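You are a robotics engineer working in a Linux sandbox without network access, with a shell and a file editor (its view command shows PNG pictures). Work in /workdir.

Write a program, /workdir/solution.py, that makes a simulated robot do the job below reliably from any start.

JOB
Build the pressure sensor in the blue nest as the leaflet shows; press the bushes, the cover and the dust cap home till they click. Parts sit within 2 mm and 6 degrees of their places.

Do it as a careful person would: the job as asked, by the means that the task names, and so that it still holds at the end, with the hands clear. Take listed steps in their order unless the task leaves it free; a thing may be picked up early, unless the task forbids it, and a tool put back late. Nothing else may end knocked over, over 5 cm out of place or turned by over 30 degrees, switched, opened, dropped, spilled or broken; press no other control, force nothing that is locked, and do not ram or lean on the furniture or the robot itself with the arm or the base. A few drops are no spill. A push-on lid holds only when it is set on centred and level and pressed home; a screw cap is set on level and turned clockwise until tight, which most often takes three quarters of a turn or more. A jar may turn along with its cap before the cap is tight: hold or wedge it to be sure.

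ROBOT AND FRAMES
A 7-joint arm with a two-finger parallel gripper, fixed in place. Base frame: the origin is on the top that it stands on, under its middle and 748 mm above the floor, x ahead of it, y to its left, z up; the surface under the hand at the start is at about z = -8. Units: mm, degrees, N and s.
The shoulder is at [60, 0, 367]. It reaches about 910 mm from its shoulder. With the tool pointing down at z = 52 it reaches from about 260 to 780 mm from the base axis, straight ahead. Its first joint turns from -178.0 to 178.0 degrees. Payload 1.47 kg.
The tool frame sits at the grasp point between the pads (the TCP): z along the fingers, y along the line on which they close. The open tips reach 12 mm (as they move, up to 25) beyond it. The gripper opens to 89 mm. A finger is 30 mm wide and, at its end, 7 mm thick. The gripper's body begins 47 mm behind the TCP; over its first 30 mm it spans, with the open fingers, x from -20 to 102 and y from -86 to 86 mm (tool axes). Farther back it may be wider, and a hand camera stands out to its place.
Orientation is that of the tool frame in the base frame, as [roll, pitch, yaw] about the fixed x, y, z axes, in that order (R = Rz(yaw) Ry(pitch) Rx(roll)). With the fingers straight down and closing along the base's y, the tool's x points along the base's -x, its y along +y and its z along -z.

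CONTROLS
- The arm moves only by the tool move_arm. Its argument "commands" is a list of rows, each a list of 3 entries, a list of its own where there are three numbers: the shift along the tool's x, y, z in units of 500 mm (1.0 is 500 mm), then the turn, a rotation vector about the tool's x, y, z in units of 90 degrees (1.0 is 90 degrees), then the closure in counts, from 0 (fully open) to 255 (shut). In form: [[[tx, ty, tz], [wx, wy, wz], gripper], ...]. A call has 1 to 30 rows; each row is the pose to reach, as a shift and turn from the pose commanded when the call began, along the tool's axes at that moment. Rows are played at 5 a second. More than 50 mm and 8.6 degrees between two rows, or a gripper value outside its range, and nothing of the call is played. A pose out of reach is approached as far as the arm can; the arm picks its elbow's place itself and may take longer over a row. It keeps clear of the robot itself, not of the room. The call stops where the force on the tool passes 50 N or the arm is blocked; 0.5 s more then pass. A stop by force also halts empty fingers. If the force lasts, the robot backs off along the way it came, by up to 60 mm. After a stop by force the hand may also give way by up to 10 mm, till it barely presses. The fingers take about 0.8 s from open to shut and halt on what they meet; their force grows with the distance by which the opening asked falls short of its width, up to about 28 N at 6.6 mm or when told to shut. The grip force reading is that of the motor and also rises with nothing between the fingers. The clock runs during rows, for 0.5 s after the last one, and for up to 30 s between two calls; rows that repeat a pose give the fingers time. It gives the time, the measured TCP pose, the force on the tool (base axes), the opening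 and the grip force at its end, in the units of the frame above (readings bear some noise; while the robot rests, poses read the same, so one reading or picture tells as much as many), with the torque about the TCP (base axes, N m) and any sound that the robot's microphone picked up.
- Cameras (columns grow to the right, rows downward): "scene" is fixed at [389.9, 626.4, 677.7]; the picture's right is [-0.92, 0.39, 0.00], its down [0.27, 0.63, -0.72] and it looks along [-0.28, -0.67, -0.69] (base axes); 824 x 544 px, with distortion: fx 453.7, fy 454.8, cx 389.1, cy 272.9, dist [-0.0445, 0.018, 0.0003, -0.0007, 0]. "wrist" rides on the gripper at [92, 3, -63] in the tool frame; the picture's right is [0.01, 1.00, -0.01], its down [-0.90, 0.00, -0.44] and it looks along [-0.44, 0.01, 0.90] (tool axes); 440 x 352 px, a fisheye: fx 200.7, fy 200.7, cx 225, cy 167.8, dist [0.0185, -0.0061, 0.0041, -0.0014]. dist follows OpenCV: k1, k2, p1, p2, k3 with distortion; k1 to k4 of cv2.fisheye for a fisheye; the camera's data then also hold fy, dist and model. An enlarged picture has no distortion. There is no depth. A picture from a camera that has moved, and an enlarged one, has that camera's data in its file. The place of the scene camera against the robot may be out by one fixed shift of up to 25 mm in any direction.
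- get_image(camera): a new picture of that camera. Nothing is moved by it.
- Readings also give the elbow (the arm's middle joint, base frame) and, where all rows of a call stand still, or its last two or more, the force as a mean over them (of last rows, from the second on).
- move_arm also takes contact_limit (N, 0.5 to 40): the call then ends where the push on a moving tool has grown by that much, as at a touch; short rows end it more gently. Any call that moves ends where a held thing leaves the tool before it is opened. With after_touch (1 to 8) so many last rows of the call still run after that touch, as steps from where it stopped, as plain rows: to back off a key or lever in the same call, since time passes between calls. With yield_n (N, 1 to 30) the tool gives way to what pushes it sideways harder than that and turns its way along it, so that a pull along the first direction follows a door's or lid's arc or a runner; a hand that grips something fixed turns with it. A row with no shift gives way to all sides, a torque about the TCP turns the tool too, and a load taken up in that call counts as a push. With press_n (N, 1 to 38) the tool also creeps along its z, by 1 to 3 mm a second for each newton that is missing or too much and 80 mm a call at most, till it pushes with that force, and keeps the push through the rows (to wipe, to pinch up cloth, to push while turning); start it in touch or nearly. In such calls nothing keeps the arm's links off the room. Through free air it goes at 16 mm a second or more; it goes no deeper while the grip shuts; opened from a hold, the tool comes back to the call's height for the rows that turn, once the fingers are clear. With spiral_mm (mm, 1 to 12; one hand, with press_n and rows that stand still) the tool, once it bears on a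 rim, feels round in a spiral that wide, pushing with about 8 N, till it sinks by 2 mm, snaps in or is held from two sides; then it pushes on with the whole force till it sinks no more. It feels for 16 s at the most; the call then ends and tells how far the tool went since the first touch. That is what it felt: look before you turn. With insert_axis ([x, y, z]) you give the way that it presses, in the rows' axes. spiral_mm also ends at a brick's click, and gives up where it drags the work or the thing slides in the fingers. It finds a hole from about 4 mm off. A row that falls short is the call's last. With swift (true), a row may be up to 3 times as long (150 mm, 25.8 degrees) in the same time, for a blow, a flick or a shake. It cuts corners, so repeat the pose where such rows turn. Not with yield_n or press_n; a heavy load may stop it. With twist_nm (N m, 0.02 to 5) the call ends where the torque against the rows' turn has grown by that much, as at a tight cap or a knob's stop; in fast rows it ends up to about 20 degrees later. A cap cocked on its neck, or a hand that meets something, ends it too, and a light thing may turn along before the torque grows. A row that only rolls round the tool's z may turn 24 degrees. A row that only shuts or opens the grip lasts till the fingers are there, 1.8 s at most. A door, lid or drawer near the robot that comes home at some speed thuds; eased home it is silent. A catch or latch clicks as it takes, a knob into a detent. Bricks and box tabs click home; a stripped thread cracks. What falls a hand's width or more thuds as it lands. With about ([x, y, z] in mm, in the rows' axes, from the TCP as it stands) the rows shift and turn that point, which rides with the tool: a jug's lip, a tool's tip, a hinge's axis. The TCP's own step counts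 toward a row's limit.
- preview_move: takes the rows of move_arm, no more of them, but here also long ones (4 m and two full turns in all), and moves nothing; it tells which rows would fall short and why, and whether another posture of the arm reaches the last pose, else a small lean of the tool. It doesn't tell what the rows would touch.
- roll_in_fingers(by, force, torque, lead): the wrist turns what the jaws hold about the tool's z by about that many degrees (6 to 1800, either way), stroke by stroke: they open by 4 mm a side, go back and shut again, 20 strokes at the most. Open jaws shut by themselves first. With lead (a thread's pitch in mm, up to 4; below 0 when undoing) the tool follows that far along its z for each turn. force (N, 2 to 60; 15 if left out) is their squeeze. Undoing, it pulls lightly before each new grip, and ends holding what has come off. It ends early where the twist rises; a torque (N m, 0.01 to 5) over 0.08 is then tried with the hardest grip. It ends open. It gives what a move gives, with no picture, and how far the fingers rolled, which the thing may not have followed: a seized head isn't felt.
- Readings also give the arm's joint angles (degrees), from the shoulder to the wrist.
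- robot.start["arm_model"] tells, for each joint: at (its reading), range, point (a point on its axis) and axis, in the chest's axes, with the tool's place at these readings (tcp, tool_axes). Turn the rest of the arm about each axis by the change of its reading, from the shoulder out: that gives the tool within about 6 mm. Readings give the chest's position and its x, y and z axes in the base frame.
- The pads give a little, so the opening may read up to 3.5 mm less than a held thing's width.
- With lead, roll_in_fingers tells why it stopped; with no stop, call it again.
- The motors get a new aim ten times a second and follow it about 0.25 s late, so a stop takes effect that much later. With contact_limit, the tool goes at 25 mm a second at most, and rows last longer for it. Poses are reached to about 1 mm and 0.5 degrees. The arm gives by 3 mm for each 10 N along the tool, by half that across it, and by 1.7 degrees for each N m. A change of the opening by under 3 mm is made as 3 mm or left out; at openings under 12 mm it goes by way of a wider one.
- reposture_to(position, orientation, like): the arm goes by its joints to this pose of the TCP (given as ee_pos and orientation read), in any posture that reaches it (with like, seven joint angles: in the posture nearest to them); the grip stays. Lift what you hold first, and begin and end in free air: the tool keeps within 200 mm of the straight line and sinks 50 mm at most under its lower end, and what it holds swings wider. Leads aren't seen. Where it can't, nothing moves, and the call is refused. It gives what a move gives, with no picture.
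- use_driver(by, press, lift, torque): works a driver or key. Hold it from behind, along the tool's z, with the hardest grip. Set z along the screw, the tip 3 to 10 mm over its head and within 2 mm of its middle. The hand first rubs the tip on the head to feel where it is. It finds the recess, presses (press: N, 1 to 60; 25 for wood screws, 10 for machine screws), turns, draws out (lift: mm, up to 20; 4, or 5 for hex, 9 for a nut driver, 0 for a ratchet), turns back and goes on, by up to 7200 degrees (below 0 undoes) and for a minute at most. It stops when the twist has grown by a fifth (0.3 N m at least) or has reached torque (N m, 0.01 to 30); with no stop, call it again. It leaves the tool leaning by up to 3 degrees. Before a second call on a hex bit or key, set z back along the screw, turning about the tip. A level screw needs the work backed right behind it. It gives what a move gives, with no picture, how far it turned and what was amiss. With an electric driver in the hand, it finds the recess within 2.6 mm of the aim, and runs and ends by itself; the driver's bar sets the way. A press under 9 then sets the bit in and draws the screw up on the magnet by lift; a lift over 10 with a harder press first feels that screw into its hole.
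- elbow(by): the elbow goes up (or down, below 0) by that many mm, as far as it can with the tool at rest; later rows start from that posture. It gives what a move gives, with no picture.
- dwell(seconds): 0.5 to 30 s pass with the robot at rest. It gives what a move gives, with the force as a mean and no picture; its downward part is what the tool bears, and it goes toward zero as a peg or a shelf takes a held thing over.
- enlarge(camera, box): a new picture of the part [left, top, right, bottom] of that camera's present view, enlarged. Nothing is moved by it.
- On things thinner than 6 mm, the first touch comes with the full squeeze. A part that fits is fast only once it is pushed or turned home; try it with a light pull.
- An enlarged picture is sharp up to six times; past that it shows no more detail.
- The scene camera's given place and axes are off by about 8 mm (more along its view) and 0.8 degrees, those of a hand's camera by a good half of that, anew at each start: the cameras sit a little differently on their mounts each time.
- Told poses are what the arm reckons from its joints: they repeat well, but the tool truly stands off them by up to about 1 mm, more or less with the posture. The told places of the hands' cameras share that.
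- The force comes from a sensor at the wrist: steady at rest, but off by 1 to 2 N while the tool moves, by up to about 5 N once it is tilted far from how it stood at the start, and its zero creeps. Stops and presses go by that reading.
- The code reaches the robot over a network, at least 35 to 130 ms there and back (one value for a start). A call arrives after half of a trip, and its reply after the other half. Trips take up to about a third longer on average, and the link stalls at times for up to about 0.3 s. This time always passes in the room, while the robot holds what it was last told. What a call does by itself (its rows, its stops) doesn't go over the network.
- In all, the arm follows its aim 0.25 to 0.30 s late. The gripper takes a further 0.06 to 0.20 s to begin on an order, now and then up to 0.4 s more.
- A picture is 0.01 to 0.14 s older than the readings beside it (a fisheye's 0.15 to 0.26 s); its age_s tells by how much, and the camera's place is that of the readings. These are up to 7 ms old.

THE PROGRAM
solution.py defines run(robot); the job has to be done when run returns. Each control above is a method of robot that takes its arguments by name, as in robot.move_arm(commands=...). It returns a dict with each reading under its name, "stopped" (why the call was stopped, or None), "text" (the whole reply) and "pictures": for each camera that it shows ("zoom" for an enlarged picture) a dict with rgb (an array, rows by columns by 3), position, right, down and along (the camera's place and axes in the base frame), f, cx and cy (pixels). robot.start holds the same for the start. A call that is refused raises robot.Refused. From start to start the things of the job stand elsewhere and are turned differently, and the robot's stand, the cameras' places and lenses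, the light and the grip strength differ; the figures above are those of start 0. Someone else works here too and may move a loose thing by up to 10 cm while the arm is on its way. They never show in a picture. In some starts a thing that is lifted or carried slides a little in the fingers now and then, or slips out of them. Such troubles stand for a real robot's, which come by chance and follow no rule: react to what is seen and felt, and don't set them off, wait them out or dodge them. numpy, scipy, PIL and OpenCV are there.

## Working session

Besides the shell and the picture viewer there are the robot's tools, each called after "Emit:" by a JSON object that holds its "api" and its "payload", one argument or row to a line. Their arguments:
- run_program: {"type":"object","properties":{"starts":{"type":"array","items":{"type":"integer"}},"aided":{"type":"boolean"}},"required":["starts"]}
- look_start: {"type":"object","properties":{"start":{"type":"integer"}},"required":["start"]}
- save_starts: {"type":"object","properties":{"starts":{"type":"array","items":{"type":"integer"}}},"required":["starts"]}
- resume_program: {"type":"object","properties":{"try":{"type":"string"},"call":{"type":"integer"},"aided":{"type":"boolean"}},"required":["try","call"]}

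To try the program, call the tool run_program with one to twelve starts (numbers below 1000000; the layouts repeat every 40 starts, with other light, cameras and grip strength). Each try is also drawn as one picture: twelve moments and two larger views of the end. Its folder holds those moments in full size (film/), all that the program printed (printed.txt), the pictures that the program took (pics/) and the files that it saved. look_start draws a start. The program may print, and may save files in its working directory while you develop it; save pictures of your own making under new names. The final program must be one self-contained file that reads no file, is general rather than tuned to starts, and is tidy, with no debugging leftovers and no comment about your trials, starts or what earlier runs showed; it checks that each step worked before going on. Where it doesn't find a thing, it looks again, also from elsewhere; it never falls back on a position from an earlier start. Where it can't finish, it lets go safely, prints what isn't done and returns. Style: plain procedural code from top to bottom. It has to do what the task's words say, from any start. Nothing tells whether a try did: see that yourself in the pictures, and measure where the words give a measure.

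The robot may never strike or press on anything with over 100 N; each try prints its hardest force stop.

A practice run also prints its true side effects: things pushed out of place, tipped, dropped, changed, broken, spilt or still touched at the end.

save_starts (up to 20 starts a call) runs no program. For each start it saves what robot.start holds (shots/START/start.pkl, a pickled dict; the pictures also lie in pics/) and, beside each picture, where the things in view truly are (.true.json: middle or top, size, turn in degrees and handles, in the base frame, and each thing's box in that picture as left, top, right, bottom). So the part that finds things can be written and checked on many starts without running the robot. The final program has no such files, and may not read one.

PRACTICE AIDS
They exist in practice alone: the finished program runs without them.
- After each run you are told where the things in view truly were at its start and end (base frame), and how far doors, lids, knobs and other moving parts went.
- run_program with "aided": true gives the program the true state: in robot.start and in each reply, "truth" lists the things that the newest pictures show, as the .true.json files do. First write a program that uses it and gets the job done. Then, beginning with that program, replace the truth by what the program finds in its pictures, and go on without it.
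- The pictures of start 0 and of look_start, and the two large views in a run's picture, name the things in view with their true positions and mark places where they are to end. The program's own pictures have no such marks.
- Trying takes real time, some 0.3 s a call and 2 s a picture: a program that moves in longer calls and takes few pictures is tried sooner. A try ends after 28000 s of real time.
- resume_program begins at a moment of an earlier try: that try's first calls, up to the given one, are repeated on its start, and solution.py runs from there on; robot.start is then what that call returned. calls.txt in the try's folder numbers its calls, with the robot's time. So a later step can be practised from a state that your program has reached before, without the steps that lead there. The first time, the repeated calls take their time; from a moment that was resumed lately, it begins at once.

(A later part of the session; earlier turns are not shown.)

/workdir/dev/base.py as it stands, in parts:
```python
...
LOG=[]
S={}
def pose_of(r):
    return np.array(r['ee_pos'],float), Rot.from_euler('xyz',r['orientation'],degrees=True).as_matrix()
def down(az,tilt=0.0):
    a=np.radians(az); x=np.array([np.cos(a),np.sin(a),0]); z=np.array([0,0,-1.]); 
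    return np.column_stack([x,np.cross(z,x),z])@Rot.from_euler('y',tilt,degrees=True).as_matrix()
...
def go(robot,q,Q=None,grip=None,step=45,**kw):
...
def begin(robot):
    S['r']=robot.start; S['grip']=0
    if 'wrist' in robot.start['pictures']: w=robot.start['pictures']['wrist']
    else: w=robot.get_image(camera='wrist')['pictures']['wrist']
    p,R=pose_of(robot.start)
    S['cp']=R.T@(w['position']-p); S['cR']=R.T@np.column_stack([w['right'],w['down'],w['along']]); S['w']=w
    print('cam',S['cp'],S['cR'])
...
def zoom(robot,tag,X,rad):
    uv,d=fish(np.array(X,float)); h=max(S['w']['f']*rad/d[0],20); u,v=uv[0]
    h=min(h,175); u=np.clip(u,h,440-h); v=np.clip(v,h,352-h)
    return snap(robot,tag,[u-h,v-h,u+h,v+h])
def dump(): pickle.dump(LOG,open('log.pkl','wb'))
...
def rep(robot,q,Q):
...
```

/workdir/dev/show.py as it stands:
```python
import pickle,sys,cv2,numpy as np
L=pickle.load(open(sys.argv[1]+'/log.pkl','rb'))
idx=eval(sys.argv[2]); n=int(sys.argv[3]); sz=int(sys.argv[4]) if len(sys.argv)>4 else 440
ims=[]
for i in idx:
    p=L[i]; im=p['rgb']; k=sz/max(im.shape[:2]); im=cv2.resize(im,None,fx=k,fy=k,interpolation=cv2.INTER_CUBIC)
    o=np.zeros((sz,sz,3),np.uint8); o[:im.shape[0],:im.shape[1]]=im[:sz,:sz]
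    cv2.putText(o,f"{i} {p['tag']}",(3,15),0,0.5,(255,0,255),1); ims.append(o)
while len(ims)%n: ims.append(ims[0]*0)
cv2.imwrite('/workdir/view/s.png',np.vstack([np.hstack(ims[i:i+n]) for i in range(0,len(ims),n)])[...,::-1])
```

View /workdir/view/s.png

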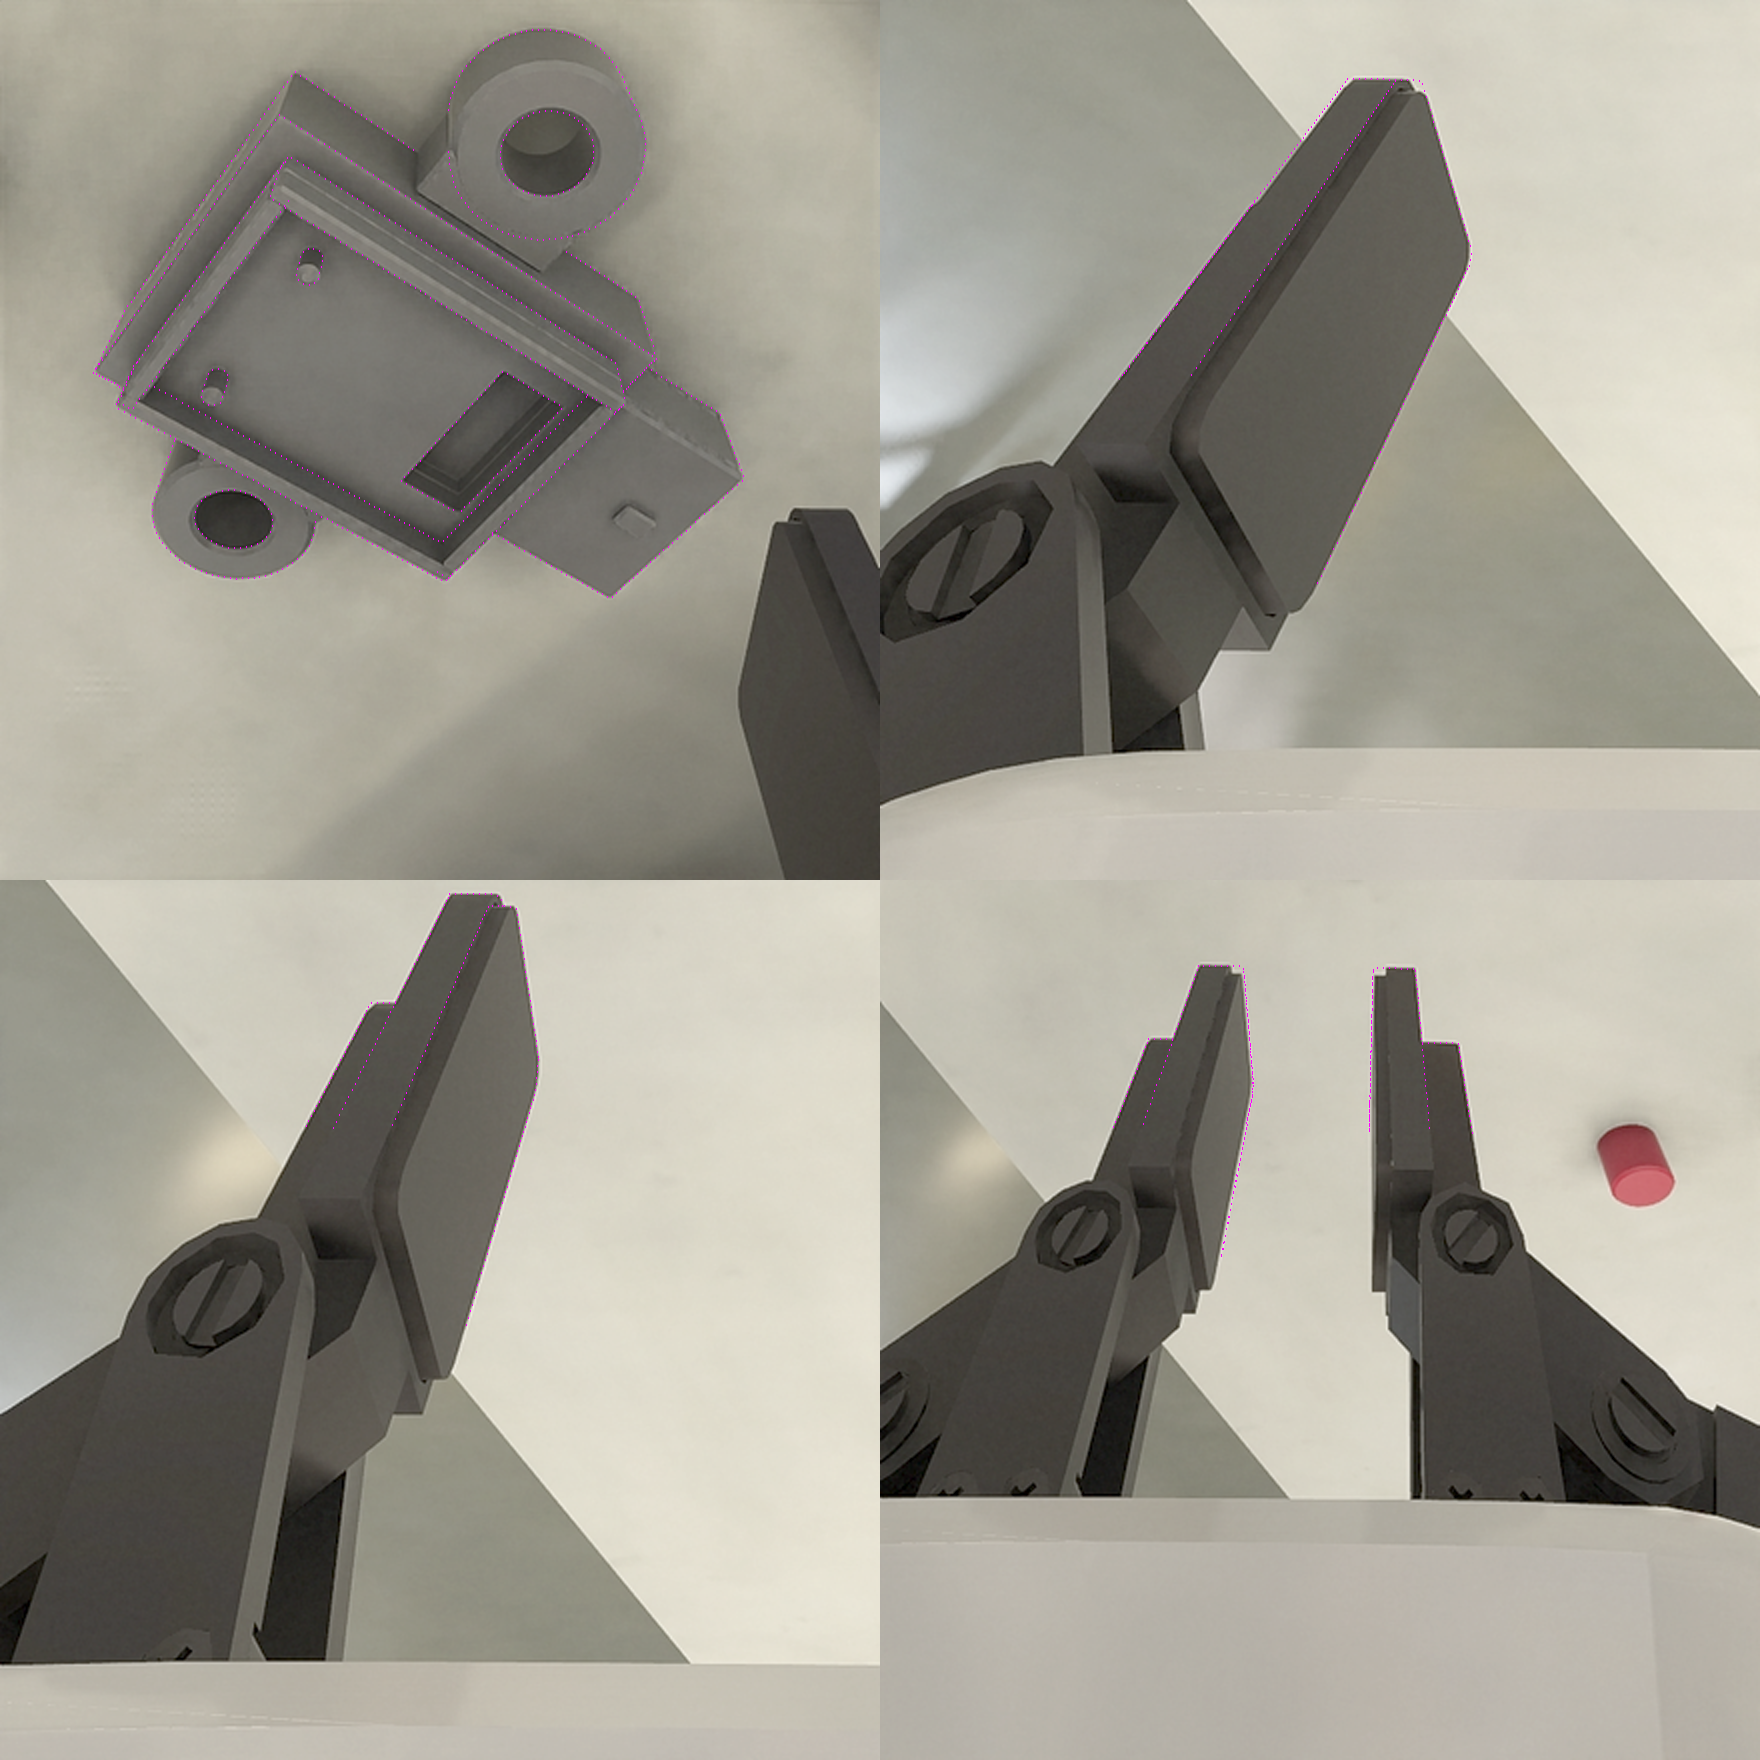

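```bash
cd /workdir; cat dev/base.py > solution.py; cat >> solution.py <<'E'
K=1.075
def tip(w): return -30.04+np.sqrt(55**2-(w/2-8.94)**2)
def counts(w): return int(np.clip(round((88.8-w)/0.3485),0,255))
def grip(robot,w):
    S['grip']=counts(w); r=S['r']=robot.move_arm(commands=[[[0,0,0],[0,0,0],S['grip']]]*3)
    print('grip',w,r['gripper_width'],r['gripper_force'],r['ft_force'],extra(r))
def extra(r): return {k:v for k,v in r.items() if k not in ('text','pictures','truth','t','ee_pos','orientation','ft_force','torque','gripper_width','gripper_force','joint angles','elbow','chest position','chest axes') and not k.startswith('joints allow')}
def fine(robot,q,Q):
    for i in range(4):
        go(robot,q,Q); p,R=pose_of(S['r'])
        if np.linalg.norm((p-q)[:2])<0.4: break
def run(robot):
    begin(robot); S['arm']=robot.start['arm_model']
    S['cp']=S['cp']+S['cR']@[7,2.3,-4.4]
    Rn=Rot.from_euler('z',-2.3,degrees=True).as_matrix(); H=np.array([290.72,219.4,4.8])+Rn@[0,12*K,0]
    # name, pos, yaw, grasp dir (tool x in part), width, tip height, seat, seat yaw, press height
    plan=[('housing',(116.3,295.85,-8.3),3.15,90,42,17,(0,0,0),0,None),
     ('bush',(615.1,125.4,-8.3),0,0,16,10,(40,0,0),0,17),
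     ('bush',(257,72,-8.3),20,0,16,13.2,(-40,0,0),0,17),
     ('block',(437.27,52.67,-8.3),15.3,0,10,11,(0,-19,12),0,None),
     ('pcb',(377,357.8,-8.3),43.5,0,12,6,(0,6,20),0,None),
     ('ring',(576.2,176.7,7.8),0,0,19,1,(0,6,21.6),0,None),
     ('gasket',(651.7,260.6,7.8),3.36,90,50,-2,(0,0,16),0,None),
     ('cover',(62.15,381.95,-8.3),100.1,0,15,24,(0,0,20),0,46),
     ('seal',(629.9,180.5,7.8),0,0,23.8,-2,(0,0,42.6),0,None),
     ('cap',(626.8,58.5,-8.3),0,0,20.4,4,(0,0,52),0,16)]
    try:
        rep(robot,[300,300,330],down(120))
        for n,p,yaw,gd,w,th,seat,sy,ph in plan:
            print('=====',n); w*=K; th*=K
            Q=down(yaw+gd); dz=th+tip(w); q=np.array(p)+[0,0,dz]
            rep(robot,[q[0],q[1],70 if p[0]==257 else 130],Q); grip(robot,w+12); go(robot,q+[0,0,25],Q); fine(robot,q,Q)
            if n in('ring','gasket','seal','cap'):
                grip(robot,w-2); zoom(robot,n+' grip',q-[0,0,dz-5],max(w*.8,22))
            else: grip(robot,0)
            go(robot,q+[0,0,40],Q); zoom(robot,n+' held',q-[0,0,dz-45],max(w,22) if n not in('cover','housing','pcb') else 55)
            Q=down(-2.3+sy+gd); t=H+Rn@seat*K; q=t+[0,0,dz]
            go(robot,pose_of(S['r'])[0]+[30 if p[0]==257 else 0,0,50])
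            rep(robot,q+[0,0,60],Q)
            fine(robot,q+[0,0,30],Q); zoom(robot,n+' hover',t+[0,0,20],55)
            low={'bush':17.5-th,'block':2.5,'ring':3.5,'gasket':4,'seal':3}.get(n,-2)
            r=go(robot,q+[0,0,low],Q,step=1.5,contact_limit=6); print('left',r['ee_pos'][2]-q[2],r['torque'],extra(r))
            zoom(robot,n+' in',t+[0,0,10],45)
            grip(robot,w+5); go(robot,q+[0,0,60],Q); zoom(robot,n+' let go',t+[0,0,10],45)
            if ph:
                grip(robot,0); q=t+[0,0,ph*K+tip(0)]; go(robot,q+[0,0,15],Q)
                r=go(robot,q+[0,0,-6],Q,step=1.5,contact_limit=3); print('touch',r['ee_pos'][2]-q[2],extra(r))
                for f in (10,20,30,38):
                    r=S['r']=robot.move_arm(commands=[[[0,0,0],[0,0,0],255]]*8,press_n=f); print('press',f,r['ee_pos'][2]-q[2],r['ft_force'],extra(r))
                go(robot,q+[0,0,50],Q); zoom(robot,n+' pressed',t+[0,0,10],45)
            print([ (t['name'],t['centre'],t['foot_top_z'],t['yaw'],t['tilt']) for t in LOG[-1]['truth'] if abs(t['centre'][0]-290)<60 and abs(t['centre'][1]-220)<60])
            p=pose_of(S['r'])[0]; go(robot,[p[0],p[1],140])
    finally: dump()
E
```

```text
(no output)
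```

Emit:
{"api": "run_program", "payload": {
  "starts": [0],
  "aided": true
}}

```text
start 0: the program ran to its end; ended at 284 s after 240 calls; force stops 0; side effects: none; picture: runs/008_start0/film.png
truly, at the start (base frame, mm): open housing middle [117.0, 282.0, 5.0], turned 3.0 degrees; contact block middle [437.0, 53.0, 2.0], turned 15.0 degrees; circuit board middle [377.0, 358.0, 0.0], turned 43.0 degrees; gel ring middle [576.0, 177.0, 12.0], turned 4.0 degrees; cover gasket middle [652.0, 261.0, 10.0], turned 3.0 degrees; stem seal middle [630.0, 181.0, 10.0], turned -179.0 degrees; stem cover middle [62.0, 382.0, 17.0], turned -80.0 degrees; flanged bush middle [615.0, 126.0, 1.0], turned -106.0 degrees; flanged bush middle [257.0, 72.0, 1.0], turned -156.0 degrees; dust cap middle [627.0, 59.0, 1.0], turned -141.0 degrees; leaflet middle [191.0, 583.0, 125.0], turned -11.0 degrees
truly, at the end (base frame, mm): open housing middle [291.0, 219.0, 18.0], turned -2.0 degrees; contact block middle [439.0, -28.0, 2.0], turned 16.0 degrees; cover gasket middle [649.0, 261.0, 10.0], turned 3.0 degrees; stem seal middle [292.0, 233.0, 60.0], turned 178.0 degrees; stem cover middle [292.0, 233.0, 51.0], turned 178.0 degrees; flanged bush middle [335.0, 231.0, 15.0], turned -117.0 degrees; flanged bush middle [249.0, 234.0, 15.0], turned -178.0 degrees; dust cap middle [292.0, 233.0, 71.0], turned -137.0 degrees; kitting board middle [570.0, 222.0, 2.0], turned 4.0 degrees; leaflet middle [191.0, 583.0, 125.0], turned -11.0 degrees
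0.09  0.1 ] None [-0.2, -0.2, -0.3] 26.8 [42.5, -5.7, 2.8, 157.9, 0.1, 28.0, 47.5] [] 0.71
snap 46 cap let go [np.float64(158.22753371880594), np.float64(134.5640704635739), np.float64(262.63169601449624), np.float64(238.9682327592642)] 792.4 286.0 139.7 (440, 440, 3) 0.76
grip 0 0.0 22.9 [-0.2, -0.3, -0.1] {'stopped': None, 'mean force': [-0.29, -0.29, -0.03]}
go [291.2 232.3 117.1] err [-0.34  0.11  0.67] [-0.1  0.   0.2] None [-2.4, 0.1, 4.3] 0.0 [42.0, 1.4, 3.1, 158.2, -0.3, 20.5, 47.4] [] 1.34
go [291.2 232.3  96.1] err [-0.24  0.61 21.47] [-0.  -0.1  0.2] stopped in row 3: the force on the tool changed by as much as was asked; the commanded pose now lies on the row's line, as far along as the tool got [-0.3, 0.6, 1.2] 0.0 [42.1, 1.5, 3.2, 158.1, -0.4, 20.3, 47.7] [] 3.45
touch 15.471441883904816 {'stopped': "stopped in row 3: the force on the tool changed by as much as was asked; the commanded pose now lies on the row's line, as far along as the tool got", 'stopped in row 3': "the force on the tool changed by as much as was asked; the commanded pose now lies on the row's line, as far along as the tool got"}
press 10 12.971441883904816 [-2.3, -0.3, 9.3] {'stopped': None, 'mean force': [-1.86, -0.24, 8.36]}
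press 20 2.271441883904828 [-5.1, -5.0, 19.7] {'stopped': None, 'mean force': [-3.65, -3.1, 14.45]}
press 30 1.071441883904825 [-8.3, -7.1, 29.5] {'stopped': None, 'mean force': [-8.1, -6.99, 28.98], 'heard': 'snap'}
press 38 0.9714418839048165 [-9.8, -8.7, 39.5] {'stopped': None, 'mean force': [-9.8, -8.32, 37.88]}
go [291.2 232.3 152.1] err [  0.26  -1.09 -13.23] [ 0.1 -0.1  0.1] None [-0.1, -0.2, -0.2] 0.0 [41.5, -3.4, 3.6, 158.3, 0.4, 25.0, 46.9] [] 1.91
snap 47 cap pressed [np.float64(154.22669988920697), np.float64(139.4908358271024), np.float64(264.5399210417442), np.float64(249.80405697963965)] 736.1 287.0 111.0 (440, 440, 3) 0.57
[('open housing', [291.0, 219.0, 18.0], [5.0, 32.0], -2.0, 0), ('circuit board', [292.0, 239.0, 34.0], [26.0, 42.0], -3.0, 0), ('gel ring', [292.0, 239.0, 32.0], [28.0, 37.0], 3.0, 0), ('stem seal', [292.0, 233.0, 60.0], [57.0, 62.0], 178.0, 1), ('stem cover', [292.0, 233.0, 51.0], [27.0, 76.0], 178.0, 0), ('flanged bush', [335.0, 231.0, 15.0], [6.0, 24.0], -117.0, 0), ('flanged bush', [249.0, 234.0, 15.0], [6.0, 24.0], -178.0, 0), ('dust cap', [292.0, 233.0, 71.0], [62.0, 79.0], -137.0, 0)]
go [291.5 231.2 140. ] err [-0.1  0.  -0.2] None None [-0.4, 0.0, -0.3] 0.0 [41.5, -3.6, 3.6, 158.2, 0.4, 25.3, 46.8] [] 0.6
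```

```bash
cd /workdir; grep -v -E '^(snap|rep)' runs/008_start0/printed.txt | awk '!/^go/ || /stopped/ || /err \[ *-?[0-9][0-9]/' | sed -e "s/'stopped': None,* *//" -e 's/the force on the tool changed by as much as was asked; the commanded pose now lies on the row.s line, as far along as the tool got/TOUCH/g' -e "s/'mean force'/mf/" | cut -c1-260 | grep -v "^\[('open"; python3 dev/show.py runs/008_start0 'range(0,48)' 8 240
```

```text
cam [ 90.9   2.7 -62.3] [[ 0.0106 -0.8967 -0.4425]
 [ 0.9999  0.006   0.0119]
 [-0.0081 -0.4426  0.8967]]
===== housing
grip 57.15 56.8 0.1 [0.2, 0.2, 0.0] {mf: [0.1, 0.18, 0.11]}
grip 0 45.2 28.0 [-0.1, 0.3, 0.4] {mf: [-0.05, 0.17, 0.74]}
go [291.2 232.3  44.3] err [ 0.76 -0.19  1.38] [-0. -0. -0.] stopped in row 22: TOUCH [-0.4, -0.5, 0.4] 45.2 [43.9, 19.0, 0.6, 156.0, -2.2, 5.0, -41.0] [] 6.19
left -0.6180815081109898 [-0.15, -0.02, -0.03] {'stopped': "stopped in row 22: TOUCH", 'stopped in row 22': "TOUCH"}
grip 50.15 50.4 0.0 [-0.4, 0.1, 0.3] {mf: [-0.29, -0.19, 0.23]}
===== bush
grip 29.2 29.6 0.1 [-0.2, 0.2, -0.1] {mf: [-0.25, 0.23, 0.02]}
grip 0 16.4 28.3 [-0.2, 0.1, 0.0] {mf: [-0.16, 0.12, 0.01]}
left 6.1910509191312 [-0.01, -0.01, 0.0] {}
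grip 22.2 22.0 0.2 [-0.1, 0.1, 0.2] {mf: [-0.04, 0.07, 0.16]}
grip 0 0.0 21.5 [-0.3, 0.0, 0.1] {mf: [-0.19, 0.05, 0.04]}
go [334.2 230.6  41.3] err [0.5  1.54 8.7 ] [-0.12 -0.4  -0.  ] stopped in row 10: TOUCH [-0.3, -0.4, 0.4] 0.0 [40.1, 20.6, -0.1, 150.4, -2.2, 8.8, 44.5] [] 2.61
touch 2.696441883904825 {'stopped': "stopped in row 10: TOUCH", 'stopped in row 10': "TOUCH"}
press 10 1.2964418839048264 [-1.9, -0.4, 8.1] {mf: [-2.21, -0.76, 9.09], 'heard': 'snap'}
press 20 1.196441883904825 [-4.9, -3.1, 19.4] {mf: [-4.9, -3.01, 19.54]}
press 30 1.196441883904825 [-7.7, -5.5, 30.4] {mf: [-7.53, -5.24, 29.52]}
press 38 1.0964418839048236 [-9.8, -7.3, 38.7] {mf: [-9.61, -7.04, 37.65]}
===== bush
grip 29.2 28.8 0.1 [-0.2, 0.0, 0.2] {mf: [-0.21, 0.01, 0.17]}
grip 0 17.2 28.1 [0.0, -0.1, 0.2] {mf: [0.07, 0.0, 0.21]}
left 3.5510509191311996 [0.08, 0.03, 0.0] {}
grip 22.2 22.0 0.1 [0.2, -0.5, 0.2] {mf: [0.21, -0.43, 0.16]}
grip 0 0.0 21.9 [0.0, -0.1, -0.1] {mf: [-0.03, -0.06, -0.05]}
go [248.3 234.   41.3] err [0.03 0.48 8.5 ] [-0.31 -0.19 -0.2 ] stopped in row 10: TOUCH [0.3, 0.2, 0.5] 0.0 [51.9, 15.7, -0.8, 161.2, -1.5, 3.2, 55.1] [] 2.23
touch 2.496441883904822 {'stopped': "stopped in row 10: TOUCH", 'stopped in row 10': "TOUCH"}
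press 10 1.3964418839048278 [-1.1, -1.7, 9.8] {mf: [-1.1, -1.61, 9.26], 'heard': 'snap'}
press 20 1.2964418839048264 [-2.8, -3.8, 19.1] {mf: [-2.89, -3.86, 19.4]}
press 30 1.2964418839048264 [-4.5, -5.9, 28.4] {mf: [-4.66, -6.04, 29.38]}
press 38 1.196441883904825 [-6.1, -7.8, 37.3] {mf: [-6.01, -7.75, 37.21]}
===== block
grip 22.75 22.8 0.1 [0.1, -0.1, 0.1] {mf: [0.09, -0.11, 0.11]}
grip 0 0.0 23.0 [0.0, -0.2, 0.4] {mf: [0.05, -0.13, 0.4]}
left 2.330660020366466 [0.06, -0.01, 0.0] {}
grip 15.75 16.0 0.1 [0.0, -0.3, 0.0] {mf: [0.05, -0.29, 0.2]}
===== pcb
grip 24.9 24.8 0.0 [0.1, -0.5, 0.1] {mf: [0.13, -0.38, 0.15]}
grip 0 12.8 27.6 [-0.2, 0.1, 0.3] {mf: [-0.16, 0.02, 0.26]}
go [291.5 238.7  55.7] err [0.4  0.47 2.25] [0.  0.1 0. ] stopped in row 22: TOUCH [-0.3, 0.0, 0.0] 12.8 [45.2, 16.4, 0.5, 155.6, -0.7, 8.0, 48.8] [] 4.96
left 0.24639345656311917 [0.01, -0.07, 0.0] {'stopped': "stopped in row 22: TOUCH", 'stopped in row 22': "TOUCH"}
grip 17.9 17.6 0.0 [-0.2, -0.1, -0.2] {mf: [-0.23, -0.04, -0.08]}
===== ring
grip 32.425 32.4 0.0 [-0.1, 0.0, -0.2] {mf: [-0.07, -0.01, -0.09]}
grip 18.425 20.4 18.5 [-0.2, -0.1, 0.1] {mf: [-0.38, -0.25, 0.09]}
left 3.659722481831558 [-0.02, 0.04, 0.0] {}
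grip 25.425 25.6 0.1 [0.3, 0.2, -0.1] {mf: [0.24, 0.16, -0.08]}
===== gasket
grip 65.75 65.6 0.1 [-0.1, -0.2, -0.2] {mf: [-0.1, -0.34, -0.14]}
grip 51.75 52.0 0.8 [-0.1, 0.1, -0.1] {mf: [-0.02, 0.08, -0.12]}
left 4.196387171114949 [0.03, -0.02, 0.0] {}
grip 58.75 58.4 0.1 [0.0, -0.1, 0.1] {mf: [-0.04, -0.13, 0.13]}
===== cover
grip 28.125 28.4 0.0 [0.1, 0.0, -0.1] {mf: [0.04, -0.06, -0.01]}
grip 0 16.0 27.7 [-0.2, -0.1, -0.2] {mf: [-0.26, 0.02, -0.2]}
go [291.2 232.3  75.1] err [ 0.16 -0.19  3.25] [-0.1 -0.1 -0. ] stopped in row 21: TOUCH [-0.2, -0.3, 0.3] 16.0 [43.8, 10.8, 1.0, 157.5, -1.7, 11.7, 48.7] [] 5.8
left 1.247000502336661 [0.04, -0.04, -0.01] {'stopped': "stopped in row 21: TOUCH", 'stopped in row 21': "TOUCH"}
grip 21.125 20.8 0.0 [-0.3, -0.2, 0.1] {mf: [-0.21, -0.24, 0.03]}
grip 0 0.0 23.0 [-0.2, 0.0, -0.2] {mf: [-0.16, 0.05, -0.12]}
go [291.2 232.3  94. ] err [ 0.16 -0.79  7.72] [0.  0.1 0.1] stopped in row 11: TOUCH [-0.1, -0.2, 0.5] 0.0 [42.9, 5.1, 1.9, 158.1, -0.4, 16.8, 47.5] [] 3.02
touch 1.7214418839048307 {'stopped': "stopped in row 11: TOUCH", 'stopped in row 11': "TOUCH"}
press 10 1.6214418839048221 [-2.2, -1.2, 10.4] {mf: [-2.01, -1.39, 10.0]}
press 20 0.4214418839048335 [-5.7, -4.0, 22.1] {mf: [-5.22, -3.25, 19.28], 'heard': 'snap'}
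press 30 0.4214418839048335 [-8.0, -6.0, 30.5] {mf: [-7.75, -5.94, 29.79]}
press 38 0.321441883904825 [-10.2, -8.4, 39.0] {mf: [-9.84, -8.08, 37.74]}
===== seal
grip 37.585 38.0 0.0 [0.1, -0.1, -0.1] {mf: [0.04, -0.03, -0.11]}
grip 23.585 25.6 7.1 [-0.2, -0.2, -0.1] {mf: [-0.27, -0.18, -0.14]}
go [291.2 232.3  76.3] err [ 0.36  0.41 20.23] [-0.1 -0.1 -0. ] stopped in row 8: TOUCH [-0.2, -0.4, -0.1] 25.6 [37.2, 6.6, 7.2, 157.8, -3.7, 15.7, 50.2] [] 3.3
left 23.2300909619819 [0.0, -0.01, -0.01] {'stopped': "stopped in row 8: TOUCH", 'stopped in row 8': "TOUCH"}
grip 30.585 30.8 0.0 [-0.1, 0.1, 0.0] {mf: [-0.1, 0.0, 0.02]}
===== cap
grip 33.92999999999999 34.0 0.1 [0.0, 0.0, -0.1] {mf: [-0.17, 0.03, 0.14]}
grip 19.929999999999996 21.6 18.6 [0.0, -0.3, 0.1] {mf: [-0.07, -0.32, 0.0]}
go [291.2 232.3  87.9] err [ 0.56  0.41 14.68] [-0.1  0.1 -0.1] stopped in row 15: TOUCH [0.0, -0.4, -0.1] 21.2 [42.7, 5.1, 2.2, 157.8, -0.5, 17.3, 47.8] [] 5.52
left 12.67729105111357 [0.05, -0.01, -0.01] {'stopped': "stopped in row 15: TOUCH", 'stopped in row 15': "TOUCH"}
grip 26.929999999999996 26.8 0.0 [-0.2, -0.3, -0.1] {mf: [-0.1, -0.33, -0.02]}
grip 0 0.0 22.9 [-0.2, -0.3, -0.1] {mf: [-0.29, -0.29, -0.03]}
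go [291.2 232.3  96.1] err [-0.24  0.61 21.47] [-0.  -0.1  0.2] stopped in row 3: TOUCH [-0.3, 0.6, 1.2] 0.0 [42.1, 1.5, 3.2, 158.1, -0.4, 20.3, 47.7] [] 3.45
touch 15.471441883904816 {'stopped': "stopped in row 3: TOUCH", 'stopped in row 3': "TOUCH"}
press 10 12.971441883904816 [-2.3, -0.3, 9.3] {mf: [-1.86, -0.24, 8.36]}
press 20 2.271441883904828 [-5.1, -5.0, 19.7] {mf: [-3.65, -3.1, 14.45]}
press 30 1.071441883904825 [-8.3, -7.1, 29.5] {mf: [-8.1, -6.99, 28.98], 'heard': 'snap'}
press 38 0.9714418839048165 [-9.8, -8.7, 39.5] {mf: [-9.8, -8.32, 37.88]}
```

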